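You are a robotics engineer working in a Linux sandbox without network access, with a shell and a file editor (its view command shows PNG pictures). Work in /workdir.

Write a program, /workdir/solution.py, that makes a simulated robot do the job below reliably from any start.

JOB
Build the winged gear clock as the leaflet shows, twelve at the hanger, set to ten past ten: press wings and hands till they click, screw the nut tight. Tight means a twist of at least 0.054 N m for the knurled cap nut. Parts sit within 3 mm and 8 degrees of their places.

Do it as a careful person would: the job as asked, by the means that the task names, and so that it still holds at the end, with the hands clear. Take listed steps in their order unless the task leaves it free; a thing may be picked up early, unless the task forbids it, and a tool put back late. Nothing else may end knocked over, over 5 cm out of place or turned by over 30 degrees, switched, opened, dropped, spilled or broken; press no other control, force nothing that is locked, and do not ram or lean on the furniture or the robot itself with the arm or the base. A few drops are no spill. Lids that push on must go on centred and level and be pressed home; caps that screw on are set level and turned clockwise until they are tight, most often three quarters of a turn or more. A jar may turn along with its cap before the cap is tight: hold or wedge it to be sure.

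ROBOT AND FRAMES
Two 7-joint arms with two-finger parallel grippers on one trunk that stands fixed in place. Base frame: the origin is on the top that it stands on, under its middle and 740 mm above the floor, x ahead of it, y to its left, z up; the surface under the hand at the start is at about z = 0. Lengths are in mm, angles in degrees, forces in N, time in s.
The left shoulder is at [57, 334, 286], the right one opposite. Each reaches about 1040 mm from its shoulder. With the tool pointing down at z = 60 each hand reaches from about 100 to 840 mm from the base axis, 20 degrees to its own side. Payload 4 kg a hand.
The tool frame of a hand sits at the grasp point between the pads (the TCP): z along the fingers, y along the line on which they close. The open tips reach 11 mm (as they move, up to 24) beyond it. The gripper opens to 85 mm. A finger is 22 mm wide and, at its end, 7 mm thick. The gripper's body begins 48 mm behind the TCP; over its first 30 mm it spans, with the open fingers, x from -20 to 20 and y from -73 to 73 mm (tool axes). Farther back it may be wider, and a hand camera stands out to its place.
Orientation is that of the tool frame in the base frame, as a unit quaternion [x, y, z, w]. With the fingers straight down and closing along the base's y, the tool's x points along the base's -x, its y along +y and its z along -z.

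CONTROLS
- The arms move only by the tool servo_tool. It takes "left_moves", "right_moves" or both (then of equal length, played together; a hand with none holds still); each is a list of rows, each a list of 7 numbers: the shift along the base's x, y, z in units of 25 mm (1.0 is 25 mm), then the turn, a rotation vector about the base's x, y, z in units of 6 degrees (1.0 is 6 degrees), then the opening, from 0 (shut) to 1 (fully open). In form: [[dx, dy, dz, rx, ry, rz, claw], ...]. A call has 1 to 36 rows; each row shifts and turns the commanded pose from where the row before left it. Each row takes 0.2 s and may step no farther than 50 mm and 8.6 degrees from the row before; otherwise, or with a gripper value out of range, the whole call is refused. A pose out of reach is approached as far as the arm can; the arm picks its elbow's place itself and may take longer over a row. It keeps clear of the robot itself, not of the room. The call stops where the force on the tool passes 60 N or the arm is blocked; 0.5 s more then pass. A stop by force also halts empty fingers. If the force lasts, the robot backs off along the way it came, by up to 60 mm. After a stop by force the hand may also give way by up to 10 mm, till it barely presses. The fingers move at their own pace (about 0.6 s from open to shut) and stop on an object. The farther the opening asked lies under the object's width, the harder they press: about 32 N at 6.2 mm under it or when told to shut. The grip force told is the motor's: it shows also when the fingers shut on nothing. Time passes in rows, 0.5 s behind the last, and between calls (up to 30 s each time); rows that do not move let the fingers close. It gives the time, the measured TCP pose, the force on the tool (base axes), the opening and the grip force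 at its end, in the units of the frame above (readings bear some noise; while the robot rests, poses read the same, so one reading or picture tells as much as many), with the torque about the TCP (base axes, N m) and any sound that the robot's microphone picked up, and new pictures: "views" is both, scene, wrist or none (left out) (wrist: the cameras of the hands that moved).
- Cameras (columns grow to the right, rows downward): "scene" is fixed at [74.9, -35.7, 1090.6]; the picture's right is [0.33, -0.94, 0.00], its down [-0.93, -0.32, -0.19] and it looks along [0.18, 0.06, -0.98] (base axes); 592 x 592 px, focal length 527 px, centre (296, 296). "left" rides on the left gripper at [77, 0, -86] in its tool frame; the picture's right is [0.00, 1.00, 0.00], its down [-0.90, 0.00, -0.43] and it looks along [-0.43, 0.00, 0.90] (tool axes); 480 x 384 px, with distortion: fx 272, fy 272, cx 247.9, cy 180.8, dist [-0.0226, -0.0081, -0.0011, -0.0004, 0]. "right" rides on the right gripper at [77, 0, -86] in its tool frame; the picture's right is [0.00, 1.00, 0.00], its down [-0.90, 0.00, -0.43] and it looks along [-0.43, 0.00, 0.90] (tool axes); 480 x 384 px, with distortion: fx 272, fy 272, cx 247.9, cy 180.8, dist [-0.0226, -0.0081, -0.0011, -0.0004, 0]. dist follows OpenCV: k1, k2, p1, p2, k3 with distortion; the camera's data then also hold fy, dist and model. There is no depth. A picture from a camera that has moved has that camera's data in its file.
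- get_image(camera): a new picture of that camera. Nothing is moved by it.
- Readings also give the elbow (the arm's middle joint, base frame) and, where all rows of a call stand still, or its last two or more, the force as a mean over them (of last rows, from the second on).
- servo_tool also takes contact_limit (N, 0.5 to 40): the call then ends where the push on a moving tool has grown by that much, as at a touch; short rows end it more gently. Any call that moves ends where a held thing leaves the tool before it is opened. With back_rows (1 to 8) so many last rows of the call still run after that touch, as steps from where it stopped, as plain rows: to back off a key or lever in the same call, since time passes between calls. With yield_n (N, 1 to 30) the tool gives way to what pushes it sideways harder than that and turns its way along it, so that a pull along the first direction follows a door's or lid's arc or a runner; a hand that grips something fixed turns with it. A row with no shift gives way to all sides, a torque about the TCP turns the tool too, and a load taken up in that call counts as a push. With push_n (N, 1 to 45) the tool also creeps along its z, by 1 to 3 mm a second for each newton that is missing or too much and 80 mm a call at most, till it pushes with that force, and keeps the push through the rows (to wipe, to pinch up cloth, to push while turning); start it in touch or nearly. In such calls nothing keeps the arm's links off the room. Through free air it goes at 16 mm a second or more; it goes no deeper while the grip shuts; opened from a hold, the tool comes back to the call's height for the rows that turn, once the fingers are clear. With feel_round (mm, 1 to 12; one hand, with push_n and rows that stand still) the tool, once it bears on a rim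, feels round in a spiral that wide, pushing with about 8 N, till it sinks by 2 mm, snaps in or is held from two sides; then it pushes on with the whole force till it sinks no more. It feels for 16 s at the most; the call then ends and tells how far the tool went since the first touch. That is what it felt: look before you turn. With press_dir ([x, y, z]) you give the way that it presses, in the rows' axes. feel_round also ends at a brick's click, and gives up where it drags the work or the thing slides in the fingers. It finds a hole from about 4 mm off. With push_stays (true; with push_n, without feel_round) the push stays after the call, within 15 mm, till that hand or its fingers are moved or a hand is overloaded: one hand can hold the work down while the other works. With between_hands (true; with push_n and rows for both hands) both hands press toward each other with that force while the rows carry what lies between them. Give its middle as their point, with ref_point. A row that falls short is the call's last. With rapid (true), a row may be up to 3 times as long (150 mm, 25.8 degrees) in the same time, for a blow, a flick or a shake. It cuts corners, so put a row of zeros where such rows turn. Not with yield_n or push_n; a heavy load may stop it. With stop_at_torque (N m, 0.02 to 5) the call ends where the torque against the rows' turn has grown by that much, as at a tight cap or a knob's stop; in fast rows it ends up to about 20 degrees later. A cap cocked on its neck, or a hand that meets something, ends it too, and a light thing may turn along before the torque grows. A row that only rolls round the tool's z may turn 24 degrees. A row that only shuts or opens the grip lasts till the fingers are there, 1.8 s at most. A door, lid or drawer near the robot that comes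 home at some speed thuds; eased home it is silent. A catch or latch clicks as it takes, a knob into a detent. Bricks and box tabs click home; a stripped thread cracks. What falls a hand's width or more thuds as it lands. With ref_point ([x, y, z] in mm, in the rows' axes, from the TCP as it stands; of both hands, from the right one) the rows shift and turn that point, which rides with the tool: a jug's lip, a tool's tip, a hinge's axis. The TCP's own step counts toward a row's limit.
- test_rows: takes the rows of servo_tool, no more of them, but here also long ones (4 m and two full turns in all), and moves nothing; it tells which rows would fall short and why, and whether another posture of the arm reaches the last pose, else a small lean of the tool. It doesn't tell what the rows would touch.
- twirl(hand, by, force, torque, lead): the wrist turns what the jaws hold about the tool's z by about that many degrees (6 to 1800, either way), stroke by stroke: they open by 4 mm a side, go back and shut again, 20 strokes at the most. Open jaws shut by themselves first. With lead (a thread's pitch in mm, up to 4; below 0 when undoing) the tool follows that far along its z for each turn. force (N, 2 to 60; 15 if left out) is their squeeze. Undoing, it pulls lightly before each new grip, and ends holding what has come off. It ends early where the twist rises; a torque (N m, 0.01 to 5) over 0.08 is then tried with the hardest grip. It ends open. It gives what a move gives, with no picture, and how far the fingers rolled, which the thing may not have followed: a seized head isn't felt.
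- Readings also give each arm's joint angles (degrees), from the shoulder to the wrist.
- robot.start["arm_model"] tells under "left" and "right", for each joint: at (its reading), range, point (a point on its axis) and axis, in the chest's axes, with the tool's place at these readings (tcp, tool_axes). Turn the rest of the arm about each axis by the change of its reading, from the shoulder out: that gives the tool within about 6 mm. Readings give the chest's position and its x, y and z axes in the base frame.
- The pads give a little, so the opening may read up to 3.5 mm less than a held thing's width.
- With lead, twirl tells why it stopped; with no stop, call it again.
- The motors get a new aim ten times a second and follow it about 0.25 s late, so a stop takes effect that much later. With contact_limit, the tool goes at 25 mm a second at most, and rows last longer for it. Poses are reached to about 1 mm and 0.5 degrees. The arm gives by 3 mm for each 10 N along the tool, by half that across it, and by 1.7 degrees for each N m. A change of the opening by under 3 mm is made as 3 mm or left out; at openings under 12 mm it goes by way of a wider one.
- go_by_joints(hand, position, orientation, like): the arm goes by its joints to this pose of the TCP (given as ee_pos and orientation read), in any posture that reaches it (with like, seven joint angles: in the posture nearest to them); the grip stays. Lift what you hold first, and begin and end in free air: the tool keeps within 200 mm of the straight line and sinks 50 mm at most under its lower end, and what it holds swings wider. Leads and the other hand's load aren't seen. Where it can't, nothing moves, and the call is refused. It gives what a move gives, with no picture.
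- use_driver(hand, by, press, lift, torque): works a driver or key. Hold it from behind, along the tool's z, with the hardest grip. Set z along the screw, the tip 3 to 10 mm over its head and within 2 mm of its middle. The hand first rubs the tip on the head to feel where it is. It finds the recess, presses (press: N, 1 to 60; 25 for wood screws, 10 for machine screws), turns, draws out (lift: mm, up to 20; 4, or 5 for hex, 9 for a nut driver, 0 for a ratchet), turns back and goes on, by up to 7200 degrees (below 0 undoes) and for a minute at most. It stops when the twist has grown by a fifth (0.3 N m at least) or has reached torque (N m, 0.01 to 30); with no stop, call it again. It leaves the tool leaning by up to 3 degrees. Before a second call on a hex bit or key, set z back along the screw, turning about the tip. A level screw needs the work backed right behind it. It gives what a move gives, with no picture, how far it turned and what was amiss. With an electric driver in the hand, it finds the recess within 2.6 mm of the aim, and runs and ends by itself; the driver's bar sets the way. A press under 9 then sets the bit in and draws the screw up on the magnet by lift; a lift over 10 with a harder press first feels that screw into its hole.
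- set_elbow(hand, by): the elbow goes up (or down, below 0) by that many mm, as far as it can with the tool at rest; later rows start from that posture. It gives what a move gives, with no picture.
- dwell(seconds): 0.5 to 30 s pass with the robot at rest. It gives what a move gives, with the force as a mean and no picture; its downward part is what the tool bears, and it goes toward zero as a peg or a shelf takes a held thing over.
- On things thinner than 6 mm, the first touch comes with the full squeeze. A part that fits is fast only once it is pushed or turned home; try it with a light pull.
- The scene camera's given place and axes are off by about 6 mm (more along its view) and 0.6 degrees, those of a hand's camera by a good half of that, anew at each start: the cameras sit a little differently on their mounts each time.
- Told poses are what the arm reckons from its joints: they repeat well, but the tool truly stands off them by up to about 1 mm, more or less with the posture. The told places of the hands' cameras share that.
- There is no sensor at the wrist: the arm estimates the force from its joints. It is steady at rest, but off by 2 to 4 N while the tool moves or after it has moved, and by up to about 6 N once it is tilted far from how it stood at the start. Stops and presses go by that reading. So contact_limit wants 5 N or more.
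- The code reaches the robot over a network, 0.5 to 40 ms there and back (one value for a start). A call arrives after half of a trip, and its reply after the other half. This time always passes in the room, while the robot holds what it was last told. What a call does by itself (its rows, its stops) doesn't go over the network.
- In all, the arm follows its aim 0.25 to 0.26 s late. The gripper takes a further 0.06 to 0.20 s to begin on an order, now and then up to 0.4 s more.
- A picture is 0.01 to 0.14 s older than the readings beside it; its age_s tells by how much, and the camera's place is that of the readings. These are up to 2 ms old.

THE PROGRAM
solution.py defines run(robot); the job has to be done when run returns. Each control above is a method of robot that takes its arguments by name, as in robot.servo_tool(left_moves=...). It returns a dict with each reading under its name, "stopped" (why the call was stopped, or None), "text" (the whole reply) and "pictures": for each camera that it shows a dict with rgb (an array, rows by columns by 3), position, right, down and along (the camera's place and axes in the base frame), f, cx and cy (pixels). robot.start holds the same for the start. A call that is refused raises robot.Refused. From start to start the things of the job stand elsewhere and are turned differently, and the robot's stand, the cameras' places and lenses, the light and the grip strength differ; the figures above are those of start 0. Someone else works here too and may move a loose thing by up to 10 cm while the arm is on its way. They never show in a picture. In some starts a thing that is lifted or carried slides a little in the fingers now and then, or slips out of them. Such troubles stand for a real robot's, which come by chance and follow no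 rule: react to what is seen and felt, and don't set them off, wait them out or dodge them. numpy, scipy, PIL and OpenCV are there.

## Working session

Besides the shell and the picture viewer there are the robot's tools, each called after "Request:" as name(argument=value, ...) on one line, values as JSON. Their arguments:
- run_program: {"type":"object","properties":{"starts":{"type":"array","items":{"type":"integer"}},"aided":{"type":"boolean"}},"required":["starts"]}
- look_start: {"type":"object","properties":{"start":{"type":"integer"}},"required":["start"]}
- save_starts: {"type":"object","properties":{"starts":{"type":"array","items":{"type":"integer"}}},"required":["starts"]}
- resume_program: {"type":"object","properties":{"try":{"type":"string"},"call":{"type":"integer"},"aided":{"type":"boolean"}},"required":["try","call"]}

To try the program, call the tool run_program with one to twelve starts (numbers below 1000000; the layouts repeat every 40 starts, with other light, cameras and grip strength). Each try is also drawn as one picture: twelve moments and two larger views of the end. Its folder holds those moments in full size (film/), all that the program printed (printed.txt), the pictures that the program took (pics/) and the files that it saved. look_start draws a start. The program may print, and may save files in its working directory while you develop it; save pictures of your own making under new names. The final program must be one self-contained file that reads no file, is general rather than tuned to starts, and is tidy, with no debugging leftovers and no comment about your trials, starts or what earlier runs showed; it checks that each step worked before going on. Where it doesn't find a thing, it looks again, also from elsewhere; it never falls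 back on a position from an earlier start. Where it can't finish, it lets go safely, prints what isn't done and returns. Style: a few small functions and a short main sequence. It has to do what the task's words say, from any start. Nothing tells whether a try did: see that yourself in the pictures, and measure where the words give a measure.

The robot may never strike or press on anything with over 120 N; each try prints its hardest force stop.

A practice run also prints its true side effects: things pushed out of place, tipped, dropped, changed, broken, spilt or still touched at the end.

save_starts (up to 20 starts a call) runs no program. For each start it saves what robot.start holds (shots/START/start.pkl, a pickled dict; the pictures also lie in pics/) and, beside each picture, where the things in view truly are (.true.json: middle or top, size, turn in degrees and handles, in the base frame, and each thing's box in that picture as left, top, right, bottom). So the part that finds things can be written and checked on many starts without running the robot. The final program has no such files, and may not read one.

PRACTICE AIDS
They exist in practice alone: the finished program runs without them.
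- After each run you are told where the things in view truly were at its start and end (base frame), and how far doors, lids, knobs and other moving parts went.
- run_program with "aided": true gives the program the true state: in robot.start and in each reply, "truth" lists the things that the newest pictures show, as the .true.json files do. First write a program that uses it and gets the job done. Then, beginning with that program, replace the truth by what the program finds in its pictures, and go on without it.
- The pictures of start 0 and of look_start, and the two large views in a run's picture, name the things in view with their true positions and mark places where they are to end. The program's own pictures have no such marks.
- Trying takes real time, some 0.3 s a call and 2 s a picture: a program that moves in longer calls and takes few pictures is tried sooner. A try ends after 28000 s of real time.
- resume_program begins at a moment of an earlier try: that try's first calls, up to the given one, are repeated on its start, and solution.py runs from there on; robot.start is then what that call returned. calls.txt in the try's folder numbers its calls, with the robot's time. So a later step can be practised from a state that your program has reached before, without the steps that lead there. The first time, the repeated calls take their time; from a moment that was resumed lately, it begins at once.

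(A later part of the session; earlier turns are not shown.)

```bash
cd /workdir; awk '/=========== left wing/{f=1} f' runs/013_start4/printed.txt | grep -v "160 0\.\|120 0\." | cut -c1-175 | head -150
```

```text
 424   759  install =========== left wing
 424   759   take 
 437   782     recognise #96 [470. 402.  13.] ['left  0.36', 'right 0.15-', 'black 0.13-', 'hour  0.15', 'minut 0.15'] missing 0
 437   782    confirm #96 left 0.36 [470.6 401.8  13.3] tilt 4 err [-2.6  0.2 -1.1] t4/0 y-0
 437   782    plan #96 left lean -0 hub [ 0.  -0.  24.1] seat
 443   801    move #97 {'contact_limit': 8}  off [-0.5 -0.3  0.3] F [-1.7  0.4  1.8]
 444   802    move #97 shut 15.6
 445   803   put_on 
 450   810     fit_held #98 0.22 hub [-1.8  0.2 22.9] turned [0.4 0.7 4.9] w 15.6 | on seat [-1.7  0.2 67.8] -4.5 err [0.2 1.4 0.5] t1/3 y-3
 450   810     fit_plaque #98  0.38 [315.5  70.8  -0. ] -47.9  err [-0.8  0.8] 0
 451   813     move #98 {'contact_limit': 8}  off [-0.2  0.1 -0. ] F [-0.8  2.2  0.5]
 452   813     fit_held #99 0.25 hub [-1.7  0.5 22.9] turned [ 0.5 -0.2 -0. ] w 15.6 | on seat [-0.1 -0.2 15.9] -0.0 err [0.3 0.7 1.2] t1/3 y-3
 452   813     fit_plaque #99  0.33 [315.3  70.7  -0. ] -47.9  err [-1.   0.7] 0
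 454   816    move #99 {'contact_limit': 6} touch off [ 0.2 -0.7  3.9] F [-1.5  0.9  4.4]
 455   816    fit_held #100 0.25 hub [-1.8  0.6 23.1] turned [0.3 0.5 0.4] w 15.6 | on seat [ 0.5 -0.   0.8] -0.0 err [0.4 1.2 0.9] t1/3 y-4
 455   816    fit_plaque #100  0.27 [315.3  70.7  -0. ] -47.9 NOT SEEN err [-1.   0.7] 0
 455   816    fit_plaque #100  0.26 [316.   70.2   0.7] -48.2 NOT SEEN err [-0.3  0.2] -0
 462   826    fit_plaque #102  0.50 [315.4  70.8   0.1] -47.8  err [-0.9  0.8] 0
 466   832     fit_held #103 0.24 hub [-1.8  1.2 23.1] turned [ 0.2  1.1 -0.3] w 15.6 | on seat [ 0.5 -0.4 66.9] 0.2 err [-0.9  1.1  0.4] t1/4 y-4
 466   832     fit_plaque #103  0.39 [315.   70.8   0.1] -48.1  err [-1.3  0.8] -0
 467   836     move #103 {'contact_limit': 8}  off [ 0.  -0.1  0.4] F [-1.2  1.3  2. ]
 468   836     fit_held #104 0.25 hub [-1.9  1.  23.5] turned [ 0.  -0.2  0.4] w 15.6 | on seat [-0.1  0.1 16. ] -0.5 err [-0.4  0.2  0.2] t0/3 y-4
 468   836     fit_plaque #104  0.31 [315.6  70.6   0.4] -47.9  err [-0.8  0.6] 0
 470   838    move #104 {'contact_limit': 6} touch off [-0.  -0.   2.6] F [-2.9  3.   3.2]
 471   838    fit_held #105 0.26 hub [-2.2  1.  23.2] turned [ 0.1 -0.  -0.3] w 15.6 | on seat [-0.5  0.  -0. ] 0.1 err [-0.8  0.9  0.6] t0/3 y-4
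 471   838    fit_plaque #105  0.27 [315.6  70.6   0.4] -47.9 NOT SEEN err [-0.8  0.6] 0
 471   838    fit_plaque #105  0.26 [315.9  70.3   0.8] -48.4 NOT SEEN err [-0.4  0.3] -0
 478   849    fit_plaque #107  0.52 [315.3  70.8   0.2] -48.2  err [-1.   0.8] -0
 482   854     fit_held #108 0.21 hub [-2.8  1.1 22.8] turned [0.2 2.3 1.3] w 15.6 | on seat [-0.9 -0.1 68. ] -1.2 err [0.7 2.  1. ] t2/6 y-8
 482   854     fit_plaque #108  0.39 [315.3  71.    0. ] -48.2  err [-1.  1.] -0
 483   858     move #108 {'contact_limit': 8}  off [-0.1  0.1  0.2] F [-1.9  1.5  2.3]
 484   858     fit_held #109 0.22 hub [-3.4  0.1 21.5] turned [-0.2  2.6 -2. ] w 15.6 | on seat [-0.2  1.  17.6] 2.0 err [0.2 3.2 1.3] t3/4 y-6
 484   858     fit_plaque #109  0.31 [315.2  71.1   0.4] -48.2  err [-1.1  1.1] -0
 486   860    move #109 {'contact_limit': 6} touch off [ 0.5 -0.3 10.2] F [-0.4  2.2  2.2]
 487   860    fit_held #110 0.23 hub [-2.9  0.6 22.4] turned [ 0.2  0.6 -3.1] w 15.6 | on seat [ 1.9 -0.4  6.2] 3.0 err [-1.   1.4  0.4] t1/1 y-3
 487   860    fit_plaque #110  0.09 [315.2  71.1   0.4] -48.2 NOT SEEN err [-1.1  1.1] -0
 487   860    fit_plaque #110  0.22 [315.7  70.9  -0.6] -150.8 NOT SEEN err [ -2.9 -12.9] -103
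 494   870    fit_plaque #112  0.45 [315.4  71.1   0.3] -48.0  err [-0.9  1.1] 0
 498   877     fit_held #113 0.24 hub [-3.4  0.  21.2] turned [ 0.1  0.4 -1.4] w 15.6 | on seat [ 0.  -0.  66.7] 1.1 err [-0.   3.1  1.8] t1/2 y-5
 498   877     fit_plaque #113  0.39 [315.   71.1  -0.2] -48.1  err [-1.3  1.1] -0
 499   881     move #113 {'contact_limit': 8}  off [-0.5 -0.1 -0.2] F [-2.8  0.8  2.2]
 500   881     fit_held #114 0.23 hub [-3.3  0.1 21. ] turned [0.2 0.  0. ] w 15.6 | on seat [-0.1 -0.4 15.9] -0.3 err [0.  2.1 1.8] t0/2 y-4
 500   881     fit_plaque #114  0.24 [315.   71.1  -0.2] -48.1 NOT SEEN err [-1.3  1.1] -0
 500   881     fit_plaque #114  0.18 [315.7  70.6   0.9] -142.9 NOT SEEN err [ -1.8 -12.6] -95
 507   892     fit_plaque #116  0.53 [315.5  70.9  -0.1] -47.9  err [-0.8  0.9] 0
 510   897     fit_held #117 0.23 hub [-2.8 -0.1 21.7] turned [-0.1  0.4 -0.7] w 15.6 | on seat [ 0.8  0.2 65.9] 0.9 err [0.8 2.4 1.5] t0/3 y-5
 510   897     fit_plaque #117  0.40 [315.2  70.8  -0.2] -48.2  err [-1.1  0.8] -0
 511   900     move #117 {'contact_limit': 8}  off [ 0.3  0.1 -0.4] F [-1.7  1.3  1.7]
 512   900     fit_held #118 0.24 hub [-2.8  0.2 21.4] turned [-0.2  2.2 -3. ] w 15.6 | on seat [ 0.3  0.1 16. ] 2.9 err [-0.6  1.8  0.8] t2/2 y-2
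 512   900     fit_plaque #118  0.28 [315.2  70.8  -0.2] -48.2 NOT SEEN err [-1.1  0.8] -0
 512   900     fit_plaque #118  0.21 [315.7  70.8   0.7] -47.9 NOT SEEN err [-0.6  0.8] 0
 519   911     fit_plaque #120  0.51 [315.5  71.1  -0. ] -48.0  err [-0.8  1.1] 0
 522   918     fit_held #121 0.25 hub [-2.8  0.1 21.2] turned [-0.4  0.  -0.4] w 15.6 | on seat [-0.3  0.5 67. ] 0.7 err [-0.6  1.7  0.9] t0/2 y-1
 522   918     fit_plaque #121  0.39 [315.1  70.7   0.1] -48.2  err [-1.2  0.7] -0
 523   921     move #121 {'contact_limit': 8}  off [-0.2 -0.   0. ] F [-1.6  1.9  1.4]
 524   921     fit_held #122 0.24 hub [-2.7  0.1 21.3] turned [0.3 0.2 0.2] w 15.6 | on seat [ 0.1 -0.3 15.8] -0.2 err [-0.5  1.8  0.8] t0/2 y-1
 524   921     fit_plaque #122  0.16 [315.1  70.7   0.1] -48.2 NOT SEEN err [-1.2  0.7] -0
 524   921     fit_plaque #122  0.12 [316.5  70.2   1.6] -141.2 NOT SEEN err [ -0.8 -12.8] -93
 531   933     fit_plaque #124  0.53 [315.5  71.    0.2] -48.0  err [-0.8  1. ] 0
 534   937     fit_held #125 0.25 hub [-2.8 -0.1 21.3] turned [ 0.2  0.  -0.1] w 15.6 | on seat [-0.2 -0.7 66.3] 0.3 err [-1.1  1.8  0.4] t0/2 y-2
 534   937     fit_plaque #125  0.39 [315.2  71.2  -0.2] -48.2  err [-1.1  1.2] -0
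 535   940     move #125 {'contact_limit': 8}  off [-0.4  0.5 -0.5] F [-0.4  0.6  1.4]
 536   940     fit_held #126 0.24 hub [-2.7  0.3 21.3] turned [0.1 0.2 0. ] w 15.6 | on seat [-0.6 -0.5 15.5] 0.0 err [-1.2  1.7  1.2] t0/2 y-2
 536   940     fit_plaque #126  0.21 [315.2  71.2  -0.2] -48.2 NOT SEEN err [-1.1  1.2] -0
 536   940     fit_plaque #126  0.11 [316.5  70.1   1.8] -140.8 NOT SEEN err [ -0.9 -12.9] -93
 543   951     fit_plaque #128  0.52 [315.3  70.9  -0.1] -48.0  err [-1.   0.9] 0
left wing: it could not be lined up
 543   951   set_down 
 546   959    move #128 {'contact_limit': 6} touch off [ 0.4  0.4 11.1] F [-1.2  3.3  3.2]
 549   961   take 
 558   973     recognise #130 [310. -72.   6.] ['left  0.33', 'right 0.16-', 'black 0.13-', 'hour  0.13-', 'minut 0.15-'] missing 0
 558   973    confirm #130 left 0.33 [307.5 -72.3   7.6] tilt 4 err [-1.3 -0.3  1. ] t4/0 y2
 558   973    plan #130 left lean -0 hub [-0.   0.  24.1] seat
 564   989    move #131 {'contact_limit': 8}  off [-0.2  0.8 -0.5] F [-1.5  1.5  1.1]
 565   990    move #131 shut 15.9
 566   991   put_on 
 571   996     fit_held #132 0.24 hub [ 0.   0.2 23. ] turned [ 0.1 -2.5  2.4] w 15.9 | on seat [-0.7 -0.8 67.1] -2.3 err [-0.3  0.9  2.2] t2/3 y-1
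 571   996     fit_plaque #132  0.37 [314.9  71.2   0.6] -48.0  err [-1.4  1.2] -0
 572   999     move #132 {'contact_limit': 8}  off [-0.5 -0.4 -0.5] F [-1.2  1.1  1.8]
 573   999     fit_held #133 0.25 hub [ 0.6 -0.  23.6] turned [ 0.1  0.1 -0. ] w 15.9 | on seat [ 0.5 -0.4 14.9] -0.4 err [-0.6  0.7  1.6] t0/3 y-1
 573   999     fit_plaque #133  0.30 [314.9  71.2   0.6] -48.0 NOT SEEN err [-1.4  1.2] -0
 573   999     fit_plaque #133  0.31 [315.4  70.9   0.4] -48.1  err [-0.9  0.9] -0
 575  1003    move #133 {'contact_limit': 6} touch off [ 0.2 -0.8  4.4] F [-0.6  1.8  4.4]
 576  1003    fit_held #134 0.25 hub [ 0.4 -0.5 23.6] turned [ 0.3 -0.2 -0.1] w 15.9 | on seat [0.4 0.1 1.4] -0.2 err [0.2 0.9 1.9] t0/3 y-1
 576  1003    fit_plaque #134  0.29 [315.4  70.9   0.4] -48.1 NOT SEEN err [0.1 0.9] -0
 576  1003    fit_plaque #134  0.29 [315.6  71.2   0.2] -50.5 NOT SEEN err [0.6 0.9] -2
 583  1013    fit_plaque #136  0.45 [314.7  71.1   0.2] -47.5  err [-0.6  0.2] 1
 587  1020     fit_held #137 0.25 hub [ 0.1 -0.  23.5] turned [0.5 0.6 0.6] w 15.9 | on seat [-0.5 -0.1 67.1] -0.9 err [-0.1  0.9  1.2] t1/3 y-1
 587  1020     fit_plaque #137  0.38 [314.9  71.3   0.4] -47.7  err [-0.5  0.4] 0
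 588  1023     move #137 {'contact_limit': 8}  off [ 0.  -0.  -0.1] F [-1.6  0.5  0.8]
 589  1023     fit_held #138 0.24 hub [ 0.2  0.3 23.3] turned [-0.  -0.4  0.4] w 15.9 | on seat [ 0.2 -0.3 16.1] -1.0 err [-0.   0.8  2.6] t0/3 y-2
 589  1023     fit_plaque #138  0.31 [314.6  71.2   0.2] -47.7  err [-0.8  0.3] 0
 591  1026    move #138 {'contact_limit': 6} touch off [ 0.5 -0.8  4.9] F [-1.   1.   4.1]
 592  1026    fit_held #139 0.24 hub [ 0.3  0.1 23.4] turned [ 0.3  0.  -0.7] w 15.9 | on seat [0.9 0.2 1.8] 0.2 err [-0.2  0.4  2.2] t0/3 y-1
 592  1026    fit_plaque #139  0.28 [314.6  71.2   0.2] -47.7 NOT SEEN err [-0.8  0.3] 0
 592  1026    fit_plaque #139  0.30 [314.9  71.4   0.1] -47.5 NOT SEEN err [-0.5  0.4] 0
 599  1036    fit_plaque #141  0.52 [314.6  71.2  -0. ] -47.3  err [-0.8  0.3] -0
 603  1043     fit_held #142 0.23 hub [ 0.2 -0.1 24. ] turned [ 0.2  0.3 -1.3] w 15.9 | on seat [-0.6  0.9 66.1] 1.5 err [-0.1  1.3  1. ] t0/3 y-1
 603  1043     fit_plaque #142  0.38 [314.5  71.2   0.6] -47.5  err [-0.9  0.3] -1
 604  1046     move #142 {'contact_limit': 8}  off [-0.4  0.3 -0.3] F [-1.8  1.2  1.2]
 605  1046     fit_held #143 0.23 hub [ 0.1  0.2 23.7] turned [-0.   0.1  1. ] w 15.9 | on seat [-0.5 -0.3 16. ] -0.9 err [-0.2  1.1  1.4] t0/3 y-1
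 605  1046     fit_plaque #143  0.31 [314.5  71.3   0.5] -47.5  err [-0.9  0.3] -0
 607  1049    move #143 {'contact_limit': 6} touch off [ 0.2 -0.   4. ] F [-0.9  2.1  3.5]
 608  1049    fit_held #144 0.25 hub [ 0.2 -0.1 23. ] turned [-0.2 -0.6 -0.4] w 15.9 | on seat [1.2 0.5 1.8] 0.3 err [-0.2  0.1  2.4] t0/3 y-1
 608  1049    fit_plaque #144  0.28 [314.5  71.3   0.5] -47.5 NOT SEEN err [-0.9  0.3] -0
 608  1049    fit_plaque #144  0.25 [314.7  71.4   0.3] 125.1 NOT SEEN err [-14.7 -10.8] 172
 615  1060    fit_plaque #146  0.52 [314.5  71.4   0.2] -47.2  err [-0.9  0.5] -0
 619  1065     fit_held #147 0.24 hub [-0.4  0.9 23.9] turned [0.7 0.7 1.1] w 15.9 | on seat [ 0.4 -0.9 66.2] -1.2 err [-0.5  0.8  1.4] t1/3 y-2
 619  1065     fit_plaque #147  0.38 [314.2  71.6  -0.1] -47.4  err [-1.2  0.7] -0
 620  1068     move #147 {'contact_limit': 8}  off [ 0.5 -0.7  0. ] F [-0.1  2.1  1.1]
 621  1068     fit_held #148 0.22 hub [-0.7  0.8 23.8] turned [ 0.9 -0.1 -0.3] w 15.9 | on seat [ 0.4 -0.1 16.1] 0.2 err [-0.8  0.5  1.5] t1/4 y-2
 621  1068     fit_plaque #148  0.30 [314.2  71.6   0.6] -47.4  err [-1.1  0.6] -0
 623  1070    move #148 {'contact_limit': 6} touch off [ 0.4 -1.   4.4] F [-0.3  1.2  2.8]
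 624  1070    fit_held #149 0.25 hub [-0.6  0.3 25. ] turned [ 0.1 -1.3 -0.4] w 15.9 | on seat [-0.  -0.2  0.1] 0.5 err [-1.   0.7  1.2] t1/4 y-2
 624  1070    fit_plaque #149  0.25 [314.2  71.6   0.6] -47.4 NOT SEEN err [-0.1  0.6] -0
 624  1070    fit_plaque #149  0.27 [314.7  71.5   0.2] -47.1 NOT SEEN err [0.3 0.6] -0
 631  1081    fit_plaque #151  0.52 [313.8  71.6   0.1] -47.0  err [-0.6  0.8] 0
 635  1088     fit_held #152 0.24 hub [-1.   0.7 25.2] turned [0.2 2.1 2.2] w 15.9 | on seat [-0.8 -0.7 65.4] -1.9 err [-1.1  1.   0.7] t2/4 y-3
 635  1088     fit_plaque #152  0.39 [313.9  71.8   0.4] -47.2  err [-0.5  1. ] -0
 636  1091     move #152 {'contact_limit': 8}  off [-0.9  0.2 -0.3] F [-0.8  0.7  2.3]
 637  1091     fit_held #153 0.25 hub [-1.1  0.7 25.5] turned [ 0.5 -0.2  0.3] w 15.9 | on seat [-0.9 -0.7 15.4] -0.1 err [-0.6  1.1  1. ] t0/4 y-3
 637  1091     fit_plaque #153  0.25 [313.9  71.8   0.4] -47.2 NOT SEEN err [-0.5  1. ] -0
 637  1091     fit_plaque #153  0.28 [314.4  71.5   0.6] -47.0 NOT SEEN err [-0.   0.6] 0
 644  1101     fit_plaque #155  0.51 [314.   71.6   0.1] -47.1  err [-0.4  0.7] -0
 647  1107     fit_held #156 0.27 hub [-1.   0.6 25.6] turned [ 0.2  0.6 -0.4] w 15.9 | on seat [-1.  -0.3 66.5] 0.5 err [-1.6  1.1  0.6] t1/4 y-3
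 647  1107     fit_plaque #156  0.39 [314.3  71.7   0.5] -47.1  err [-0.1  0.8] -0
 648  1110     move #156 {'contact_limit': 8}  off [-0.7  0.3 -0.2] F [-0.4  2.5  0.7]
 649  1110     fit_held #157 0.25 hub [-0.7  0.4 25.6] turned [ 0.  -0.6 -0.6] w 15.9 | on seat [-0.6 -0.1 15.8] 0.6 err [-0.9  1.   0.8] t1/4 y-3
 649  1110     fit_plaque #157  0.28 [314.3  71.7   0.5] -47.1 NOT SEEN err [-0.1  0.8] -0
 649  1110     fit_plaque #157  0.28 [314.3  71.6   0.5] -46.9 NOT SEEN err [-0.2  0.7] 0
 656  1120     fit_plaque #159  0.50 [314.1  71.8   0.3] -47.0  err [-0.3  0.9] 0
 659  1126     fit_plaque #160  0.40 [314.1  71.5   0.4] -47.1  err [-0.3  0.6] -0
 660  1129     move #160 {'contact_limit': 8}  off [-0.4 -0.2 -0.4] F [0.3 1.6 1.8]
 661  1129     fit_held #161 0.26 hub [-0.8  0.7 25.7] turned [ 0.1 -0.4 -0. ] w 15.9 | on seat [-0.3 -0.3 15.6] -0.2 err [-1.6  1.5  0.4] t1/4 y-2
 661  1129     fit_plaque #161  0.27 [314.1  71.5   0.4] -47.1 NOT SEEN err [-0.3  0.6] -0
 661  1129     fit_plaque #161  0.27 [314.3  71.7   0.3] -47.0 NOT SEEN err [-0.1  0.9] 0
 668  1139     fit_plaque #163  0.50 [313.9  71.7   0.1] -46.8  err [-0.6  0.9] 0
 671  1145     fit_held #164 0.27 hub [-0.7  0.7 25.5] turned [0.4 0.4 0.2] w 15.9 | on seat [ 0.1  0.4 67.7] -0.2 err [-0.8  0.5  0.8] t1/5 y-3
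 671  1145     fit_plaque #164  0.40 [314.2  71.4   0.4] -47.1  err [-0.2  0.5] -0
 672  1148     move #164 {'contact_limit': 8}  off [-0.2  0.3  0.4] F [-1.5  2.   1.7]
 673  1148     fit_held #165 0.26 hub [-0.7  0.7 25.4] turned [ 0.  -0.3  0.2] w 15.9 | on seat [-0.5  0.1 16.5] -0.1 err [-0.7  0.8  1. ] t0/5 y-3
 673  1148     fit_plaque #165  0.26 [314.2  71.4   0.4] -47.1 NOT SEEN err [-0.2  0.5] -0
 673  1148     fit_plaque #165  0.26 [314.3  71.5   0.7] -46.9 NOT SEEN err [-0.1  0.7] 0
 680  1158     fit_plaque #167  0.53 [314.1  71.6   0.3] -47.0  err [-0.3  0.7] 0
left wing: it could not be lined up
 680  1158   set_down 
 683  1164    move #167 {'contact_limit': 6} touch off [ 0.1 -0.1 13.9] F [-1.8  2.   2.7]
 686  1167   take 
 695  1178     recognise #169 [280. -72.   6.] ['left  0.35', 'right 0.15-', 'black 0.13-', 'hour  0.13-', 'minut 0.14-'] missing 0
 695  1178    confirm #169 left 0.35 [283.2 -72.1   6.2] tilt 3 err [-1.5  0.5 -0.4] t3/0 y1
```

```bash
cd /workdir; ls; wc -l src/*.py hooks.py; cat mk.sh; cat src/a_base.py src/b_shapes.py
```

```text
R0.pkl
R1.pkl
ba.py
ba4.pkl
ba4L.pkl
baL.py
body.py
dev.py
fits.pkl
geo.pkl
geo.py
geo2.pkl
geo2.py
hooks.py
kin0.py
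lib0.py
mech.py
mech2.py
mk.sh
o0.txt
o1.txt
o4.txt
pics
runs
sh1.py
shots
solution.py
src
src_old1
start0
t1.py
t10.py
t10b.py
t11.py
t12.py
t13.py
t2.py
t3.py
t4.py
t5.py
t6.py
t7.py
t8.py
t9.py
tab.py
tools.py
v
   81 src/a_base.py
  199 src/b_shapes.py
  251 src/c_vision.py
  133 src/d_arm.py
   87 src/e_plan.py
  302 src/f_bench.py
  214 src/g_main.py
   85 hooks.py
 1352 total
#!/bin/bash
cd /workdir; cat src/[a-g]_*.py > solution.py; [ "$1" = clean ] || cat hooks.py >> solution.py; python -c "import solution" && wc -l solution.py
"""Builds the winged gear clock with two arms and their hand cameras."""
import copy
import itertools

import cv2
import numpy as np
from scipy.spatial import ConvexHull, cKDTree
from scipy.spatial.transform import Rotation

# ---------------------------------------------------------------- frames (4 x 4 matrices; mm and degrees)

UP = np.array([0.0, 0.0, 1.0])


def frame(at=(0, 0, 0), turn=(0, 0, 0)):
    """Frames from origins and rotation vectors; either may be a stack."""
    at, turn = np.broadcast_arrays(np.asarray(at, float), np.asarray(turn, float))
    out = np.zeros(at.shape[:-1] + (4, 4))
    out[..., :3, :3] = Rotation.from_rotvec(np.radians(turn).reshape(-1, 3)).as_matrix().reshape(at.shape + (3,))
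    out[..., :3, 3], out[..., 3, 3] = at, 1
    return out


def spin(angle, axis=2):
    return frame(turn=np.multiply.outer(angle, np.eye(3)[axis]))


def moved(pose, by):
    """The pose shifted along the base's axes."""
    return frame(by) @ pose


def apply(pose, points):
    return np.asarray(points, float) @ np.swapaxes(pose[..., :3, :3], -1, -2) + pose[..., None, :3, 3]


def origin(pose):
    return pose[..., :3, 3]


def turn_of(pose):
    return Rotation.from_matrix(pose[..., :3, :3]).as_rotvec(degrees=True)


def yaw_of(pose):
    return np.degrees(np.arctan2(pose[..., 1, 0] - pose[..., 0, 1], pose[..., 0, 0] + pose[..., 1, 1]))


def tilt_of(pose):
    return np.degrees(np.arccos(np.clip(pose[..., 2, 2], -1, 1)))


def lean_of(pose):
    """The shortest turn that takes the base's z to the pose's z."""
    return turn_of(pose @ spin(-yaw_of(pose)))


def wrap(angle, period=360):
    return (angle + period / 2) % period - period / 2


def unit(v):
    return v / (length(v)[..., None] + 1e-9)


def length(v):
    return np.linalg.norm(v, axis=-1)


def polar(radius, angle):
    angle = np.radians(angle)
    return np.stack([radius * np.cos(angle), radius * np.sin(angle)], -1)


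def combinations(*choices):
    """Every way to pick one value of each choice, as one array for each choice."""
    return np.reshape(np.meshgrid(*choices), (len(choices), -1))


inv = np.linalg.inv
DOWN = spin(180, 1)


# ---------------------------------------------------------------- shapes
# An edge sample is a row: point, tangent, the normals of its two faces, and how well it shows when both are seen.

def arc(radius, start=0, end=360, at=(0, 0), step=1.8):
    return at + polar(radius, np.linspace(start, end, int(np.radians(abs(end - start)) * radius / step) + 3))


def edge(path, height, facing=1, step=2.0, crease=0.5):
    """Samples of a top (facing 1) or bottom edge; the body lies to the left of the path."""
    rows, path = [], np.asarray(path, float)
    for a, b in zip(path, path[1:]):
        count, (dx, dy) = max(1, round(length(b - a) / step)), unit(b - a)
        rows += [[*(a + (b - a) * (k + 0.5) / count), height, dx, dy, 0, 0, 0, facing, dy, -dx, 0, crease]
                 for k in range(count)]
    return np.array(rows)


def mark(path, height, facing=1, step=2.0):
    """Samples of a line that shows whenever its face does."""
    return edge(path, height, facing, step) * np.r_[np.ones(9), np.zeros(4)]


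def slab(path, bottom, top, step=2.0, crease=0.5):
    return np.vstack([edge(path, top, 1, step, crease), edge(path, bottom, -1, step, crease)])


def flanks(radius, bottom, top, ribs=0.0):
    """Samples of the outline that an upright cylinder shows from any side."""
    return np.array([[*polar(radius, angle), z, *UP, *polar(1, angle - 12), 0, *polar(1, angle + 12), 0, ribs]
                     for angle in range(0, 360, 24) for z in np.arange(bottom + 1.5, top - 1, 2.5)])


def hub(radius, bottom, top):
    return np.vstack([edge(arc(radius), top, crease=0.7), flanks(radius, bottom, top)])


def mirrored(rows):
    return rows * np.r_[np.tile((-1, 1, 1), 4), 1]


def grid(half_x, half_y, step):
    return np.mgrid[-half_x:half_x + 0.1:step, -half_y:half_y + 0.1:step].reshape(2, -1).T


def raised(points, height):
    return np.c_[points, np.broadcast_to(height, len(points))]


def gear_edges(radius, teeth, spokes):
    corners = np.arange(4 * teeth + 1)
    rows = [slab(polar(radius - 2.4 * np.isin(corners % 4, (0, 3)), corners * 90 / teeth), 0, 3, 3), hub(7, 3, 12),
            mark(arc(2.3, step=1.2), 12), mark(arc(2.3, step=1.2), 0, -1)]
    for start, end in itertools.pairwise(np.linspace(0, 360, spokes + 1)):
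        window = [polar(8, end - 10.5), *arc(radius - 5, end - 7.2, start + 7.2, step=3), polar(8, start + 10.5)]
        rows.append(slab(window, 0, 3, 3))
    return np.vstack(rows)


def hand_edges(radius, bore, blade):
    side = slab(blade, 0, 1.8, crease=0)
    return np.vstack([side, mirrored(side), hub(radius, 0, 8), edge(arc(radius, 110, 430), 0, -1, crease=0.3),
                      mark(arc(bore), 8), mark(arc(bore), 0, -1)])


def wing_edges():
    trailing = [(4.8, -7), (10.3, -10), (15.3, -11.7), (19.3, -11.5), (23.8, -10), (28.3, -7.5), (32.8, -3.8),
                (37.3, 0.7), (41.8, 6.5), (45.3, 13), (48.3, 20), (52.3, 29), (57.3, 44)]
    leading = [(56.3, 46), (46.3, 41.3), (28.3, 33.5), (20.3, 30.3), (14.3, 27), (9.3, 22.5), (4.3, 16), (1.3, 9)]
    rib = [(6.5, 10), (13, 20), (17, 23.5), (22, 26), (30, 29.8), (52, 42)]
    feathers = [[(18, -8.6), (13, -2.3)], [(22.5, -7.7), (16.5, -0.7)], [(27, -5.2), (20.5, 1.4)], [(31.5, -1.7), (23.5, 5)],
                [(36, 3.2), (28, 8.3)], [(40, 8.4), (33, 11.2)], [(43.5, 14), (37.5, 16)], [(46.5, 20.6), (42, 21)]]
    return np.vstack([slab(trailing, 1, 2, crease=0), slab(leading, 2, 3, crease=0), mark(rib, 3.5), hub(7.6, 3, 12)]
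                     + [mark(np.add(line, [0.8 * side, 1.1 * side]), 3, step=3) for line in feathers for side in (-1, 1)])


def nut_edges():
    return np.vstack([edge(arc(8.8), 11.6, crease=0), mark(arc(7.6), 13), flanks(8.8, 0, 12, 0.6), edge(arc(8.8), 0, -1),
                      mark(arc(2.6, step=0.8), 0, -1)])


def ring_edges():
    strokes = {"I": [(0, 0)], "V": [(0, -3.6), (0, 3.6)], "X": [(-3.5, 3.5), (3.5, -3.5)]}
    rows = [slab(arc(76, step=4), 0, 11, 5), slab(arc(58, 360, 0, step=4), 0, 11, 5)]
    for hour, numeral in enumerate("XII I II III IV V VI VII VIII IX X XI".split()):
        widths = np.array([3.5 if letter == "I" else 8 for letter in numeral])
        for letter, middle in zip(numeral, np.cumsum(widths) - widths / 2 - widths.sum() / 2):
            for (foot, head), side in itertools.product(strokes[letter], (middle - 0.7, middle + 0.7)):
                rows.append(mark(apply(spin(-30 * hour), [(side + foot, 62, 0), (side + head, 73, 0)])[:, :2], 11, step=3.5))
    return np.vstack(rows)


def plaque_edges():
    outline = [*arc(85.85, -90, -10.7, step=5), *arc(21.85, -90, 90, (96, 6), 4), *arc(85.85, 19, 83, step=5)]
    side = np.vstack([slab(outline, 2, 16.3, 5, 0), edge(arc(10, -40, 90, (0, 94), 3), 10, crease=0)])
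    return np.vstack([side, mirrored(side), slab(arc(56.95, step=4), 20.6, 21, 5, 0)])


class Thing:
    """Something to be found: its edges, points on its top, the patches that it hides, and its pose once seen."""

    def __init__(self, name, edges, top=None, patches=None):
        self.name, self.edges, self.pose = name, edges, None
        self.points = edges[:, :3]
        self.top = self.points if top is None else top
        self.patches = [self.points] if patches is None else patches
        self.middle = (self.points.min(0) + self.points.max(0)) / 2
        self.size = length(self.points - self.middle).max()

    @property
    def place(self):
        return apply(self.pose, [self.middle])[0]


class Part(Thing):
    """A part with the hub by which it is held (width, height), its seat on the plaque, and how far it sinks onto that."""

    def __init__(self, name, edges, colour, hub, seat, sink=11, symmetry=1, band=0, patches=None):
        super().__init__(name, edges, patches=patches)
        self.kind, self.colour, self.band = name.split()[1], colour, band
        self.width, self.height = hub
        self.seat, self.sink, self.symmetry = seat, sink, symmetry
        self.corners = self.points[ConvexHull(self.points).vertices]
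        self.corners = self.corners[::len(self.corners) // 50 + 1]
        self.in_hub = np.abs(length(self.points[:, :2]) - band) < self.width / 2 + 0.5
        self.score, self.seated, self.fast = 0, False, self.kind in ("gear", "ring")


def post(at, radius, bottom, top):
    return np.vstack([raised(arc(radius, at=at, step=radius / 2), z) for z in (bottom, top)])


def make_board():
    outline = [(-100, -140), (100, -140), (100, 140), (-100, 140), (-100, -140)]
    return Thing("board", slab(outline, 0, 8, 10), raised(grid(100, 140, 2), 8), [])


def make_leaflet():
    """A card that leans back; the room kept free round it is wider than the card."""
    face = mark([(-210, 160), (-210, 0), (210, 0), (210, 160)], 0, step=8)
    stand = frame((0, -96, 0)) @ spin(70, 0)
    edges = np.c_[apply(stand, face[:, :3]), (face[:, 3:12].reshape(-1, 3) @ stand[:3, :3].T).reshape(-1, 9), face[:, 12]]
    room = grid(220, 100, 2)
    return Thing("leaflet", edges, raised(room, np.minimum(280, (102 - np.abs(room[:, 1])) * 3.1)))


def make_plaque(parts):
    plan = grid(118, 104, 1)
    wood = (length(plan) < 86) | (length(np.c_[np.maximum(np.abs(plan[:, 0]) - 96, 0), plan[:, 1] - 6]) < 22)
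    heights = np.where(length(plan) < 56.5, 22.0, 18.0 * wood)
    for part in parts:
        heights[length(plan - origin(part.seat)[:2]) < 2.5] = part.seat[2, 3] + 11
    for radius, height in (7, 39), (4, 47), (3, 64):
        heights[length(plan) <= radius] = height
    pins = [post(origin(part.seat)[:2], 4, 18, part.seat[2, 3] + part.sink) for part in parts]
    return Thing("plaque", plaque_edges(), raised(plan, heights)[heights > 0],
                 pins + [post((0, 0), 8, 21, 39), post((0, 94), 11, 4, 12)])


def make_gear(name, colour, radius, teeth, spokes, pin, height):
    return Part(name, gear_edges(radius, teeth, spokes), colour, (14, 12), frame((*polar(*pin), height)), 11, spokes or teeth)


def make_parts():
    """The parts in the leaflet's order; the plaque's y points to the hanger."""
    hour = hand_edges(9, 4.2, [(2, 9), (1.7, 28.5), (6, 32.3), (0, 46.5)])
    minute = hand_edges(7.5, 3.2, [(2.5, 7.5), (2.1, 58), (0, 67)])
    sectors = [np.array([(*polar(r, start + turn), z) for r in (58, 77) for turn in (0, 10, 20) for z in (0, 11)])
               for start in range(0, 360, 20)]
    return [make_gear("steel gear", "grey", 16, 16, 4, (36, -90), 22),
            make_gear("copper gear", "red", 19, 18, 5, (34, 30), 22),
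            make_gear("brass gear", "gold", 22, 22, 6, (32, 150), 22),
            Part("numeral ring", ring_edges(), None, (18, 11), frame((0, 0, 18)), 4, band=67, patches=sectors),
            Part("left wing", mirrored(wing_edges()), "grey", (16, 12), frame((-98, 6, 18))),
            Part("right wing", wing_edges(), "grey", (16, 12), frame((98, 6, 18))),
            make_gear("black gear", "dark", 13, 12, 0, (40, -50), 26),
            make_gear("verdigris gear", "green", 15, 14, 4, (36, 95), 26),
            Part("hour hand", hour, "dark", (18, 8), frame((0, 0, 39)) @ spin(55), 25),
            Part("minute hand", minute, "dark", (15, 8), frame((0, 0, 47)) @ spin(-60), 17),
            Part("cap nut", nut_edges(), "gold", (18, 13), frame((0, 0, 60.5)), 3.5, 12)]


class Relief:
    """How high the things stand over the table, by the millimetre."""

    def __init__(self, clouds):
        self.heights = np.zeros((900, 2000), np.float32)
        for cloud in clouds:
            np.maximum.at(self.heights, self.cells(cloud), np.float32(cloud[:, 2]))
        self.heights = cv2.dilate(self.heights, np.ones((3, 3)))

    @staticmethod
    def cells(points):
        return (points[..., 0] + 0.5).astype(int).clip(0, 899), (points[..., 1] + 1000.5).astype(int).clip(0, 1999)

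    def gap(self, points):
        """How far each point is above what stands under it."""
        return points[..., 2] - self.heights[self.cells(points)]
```

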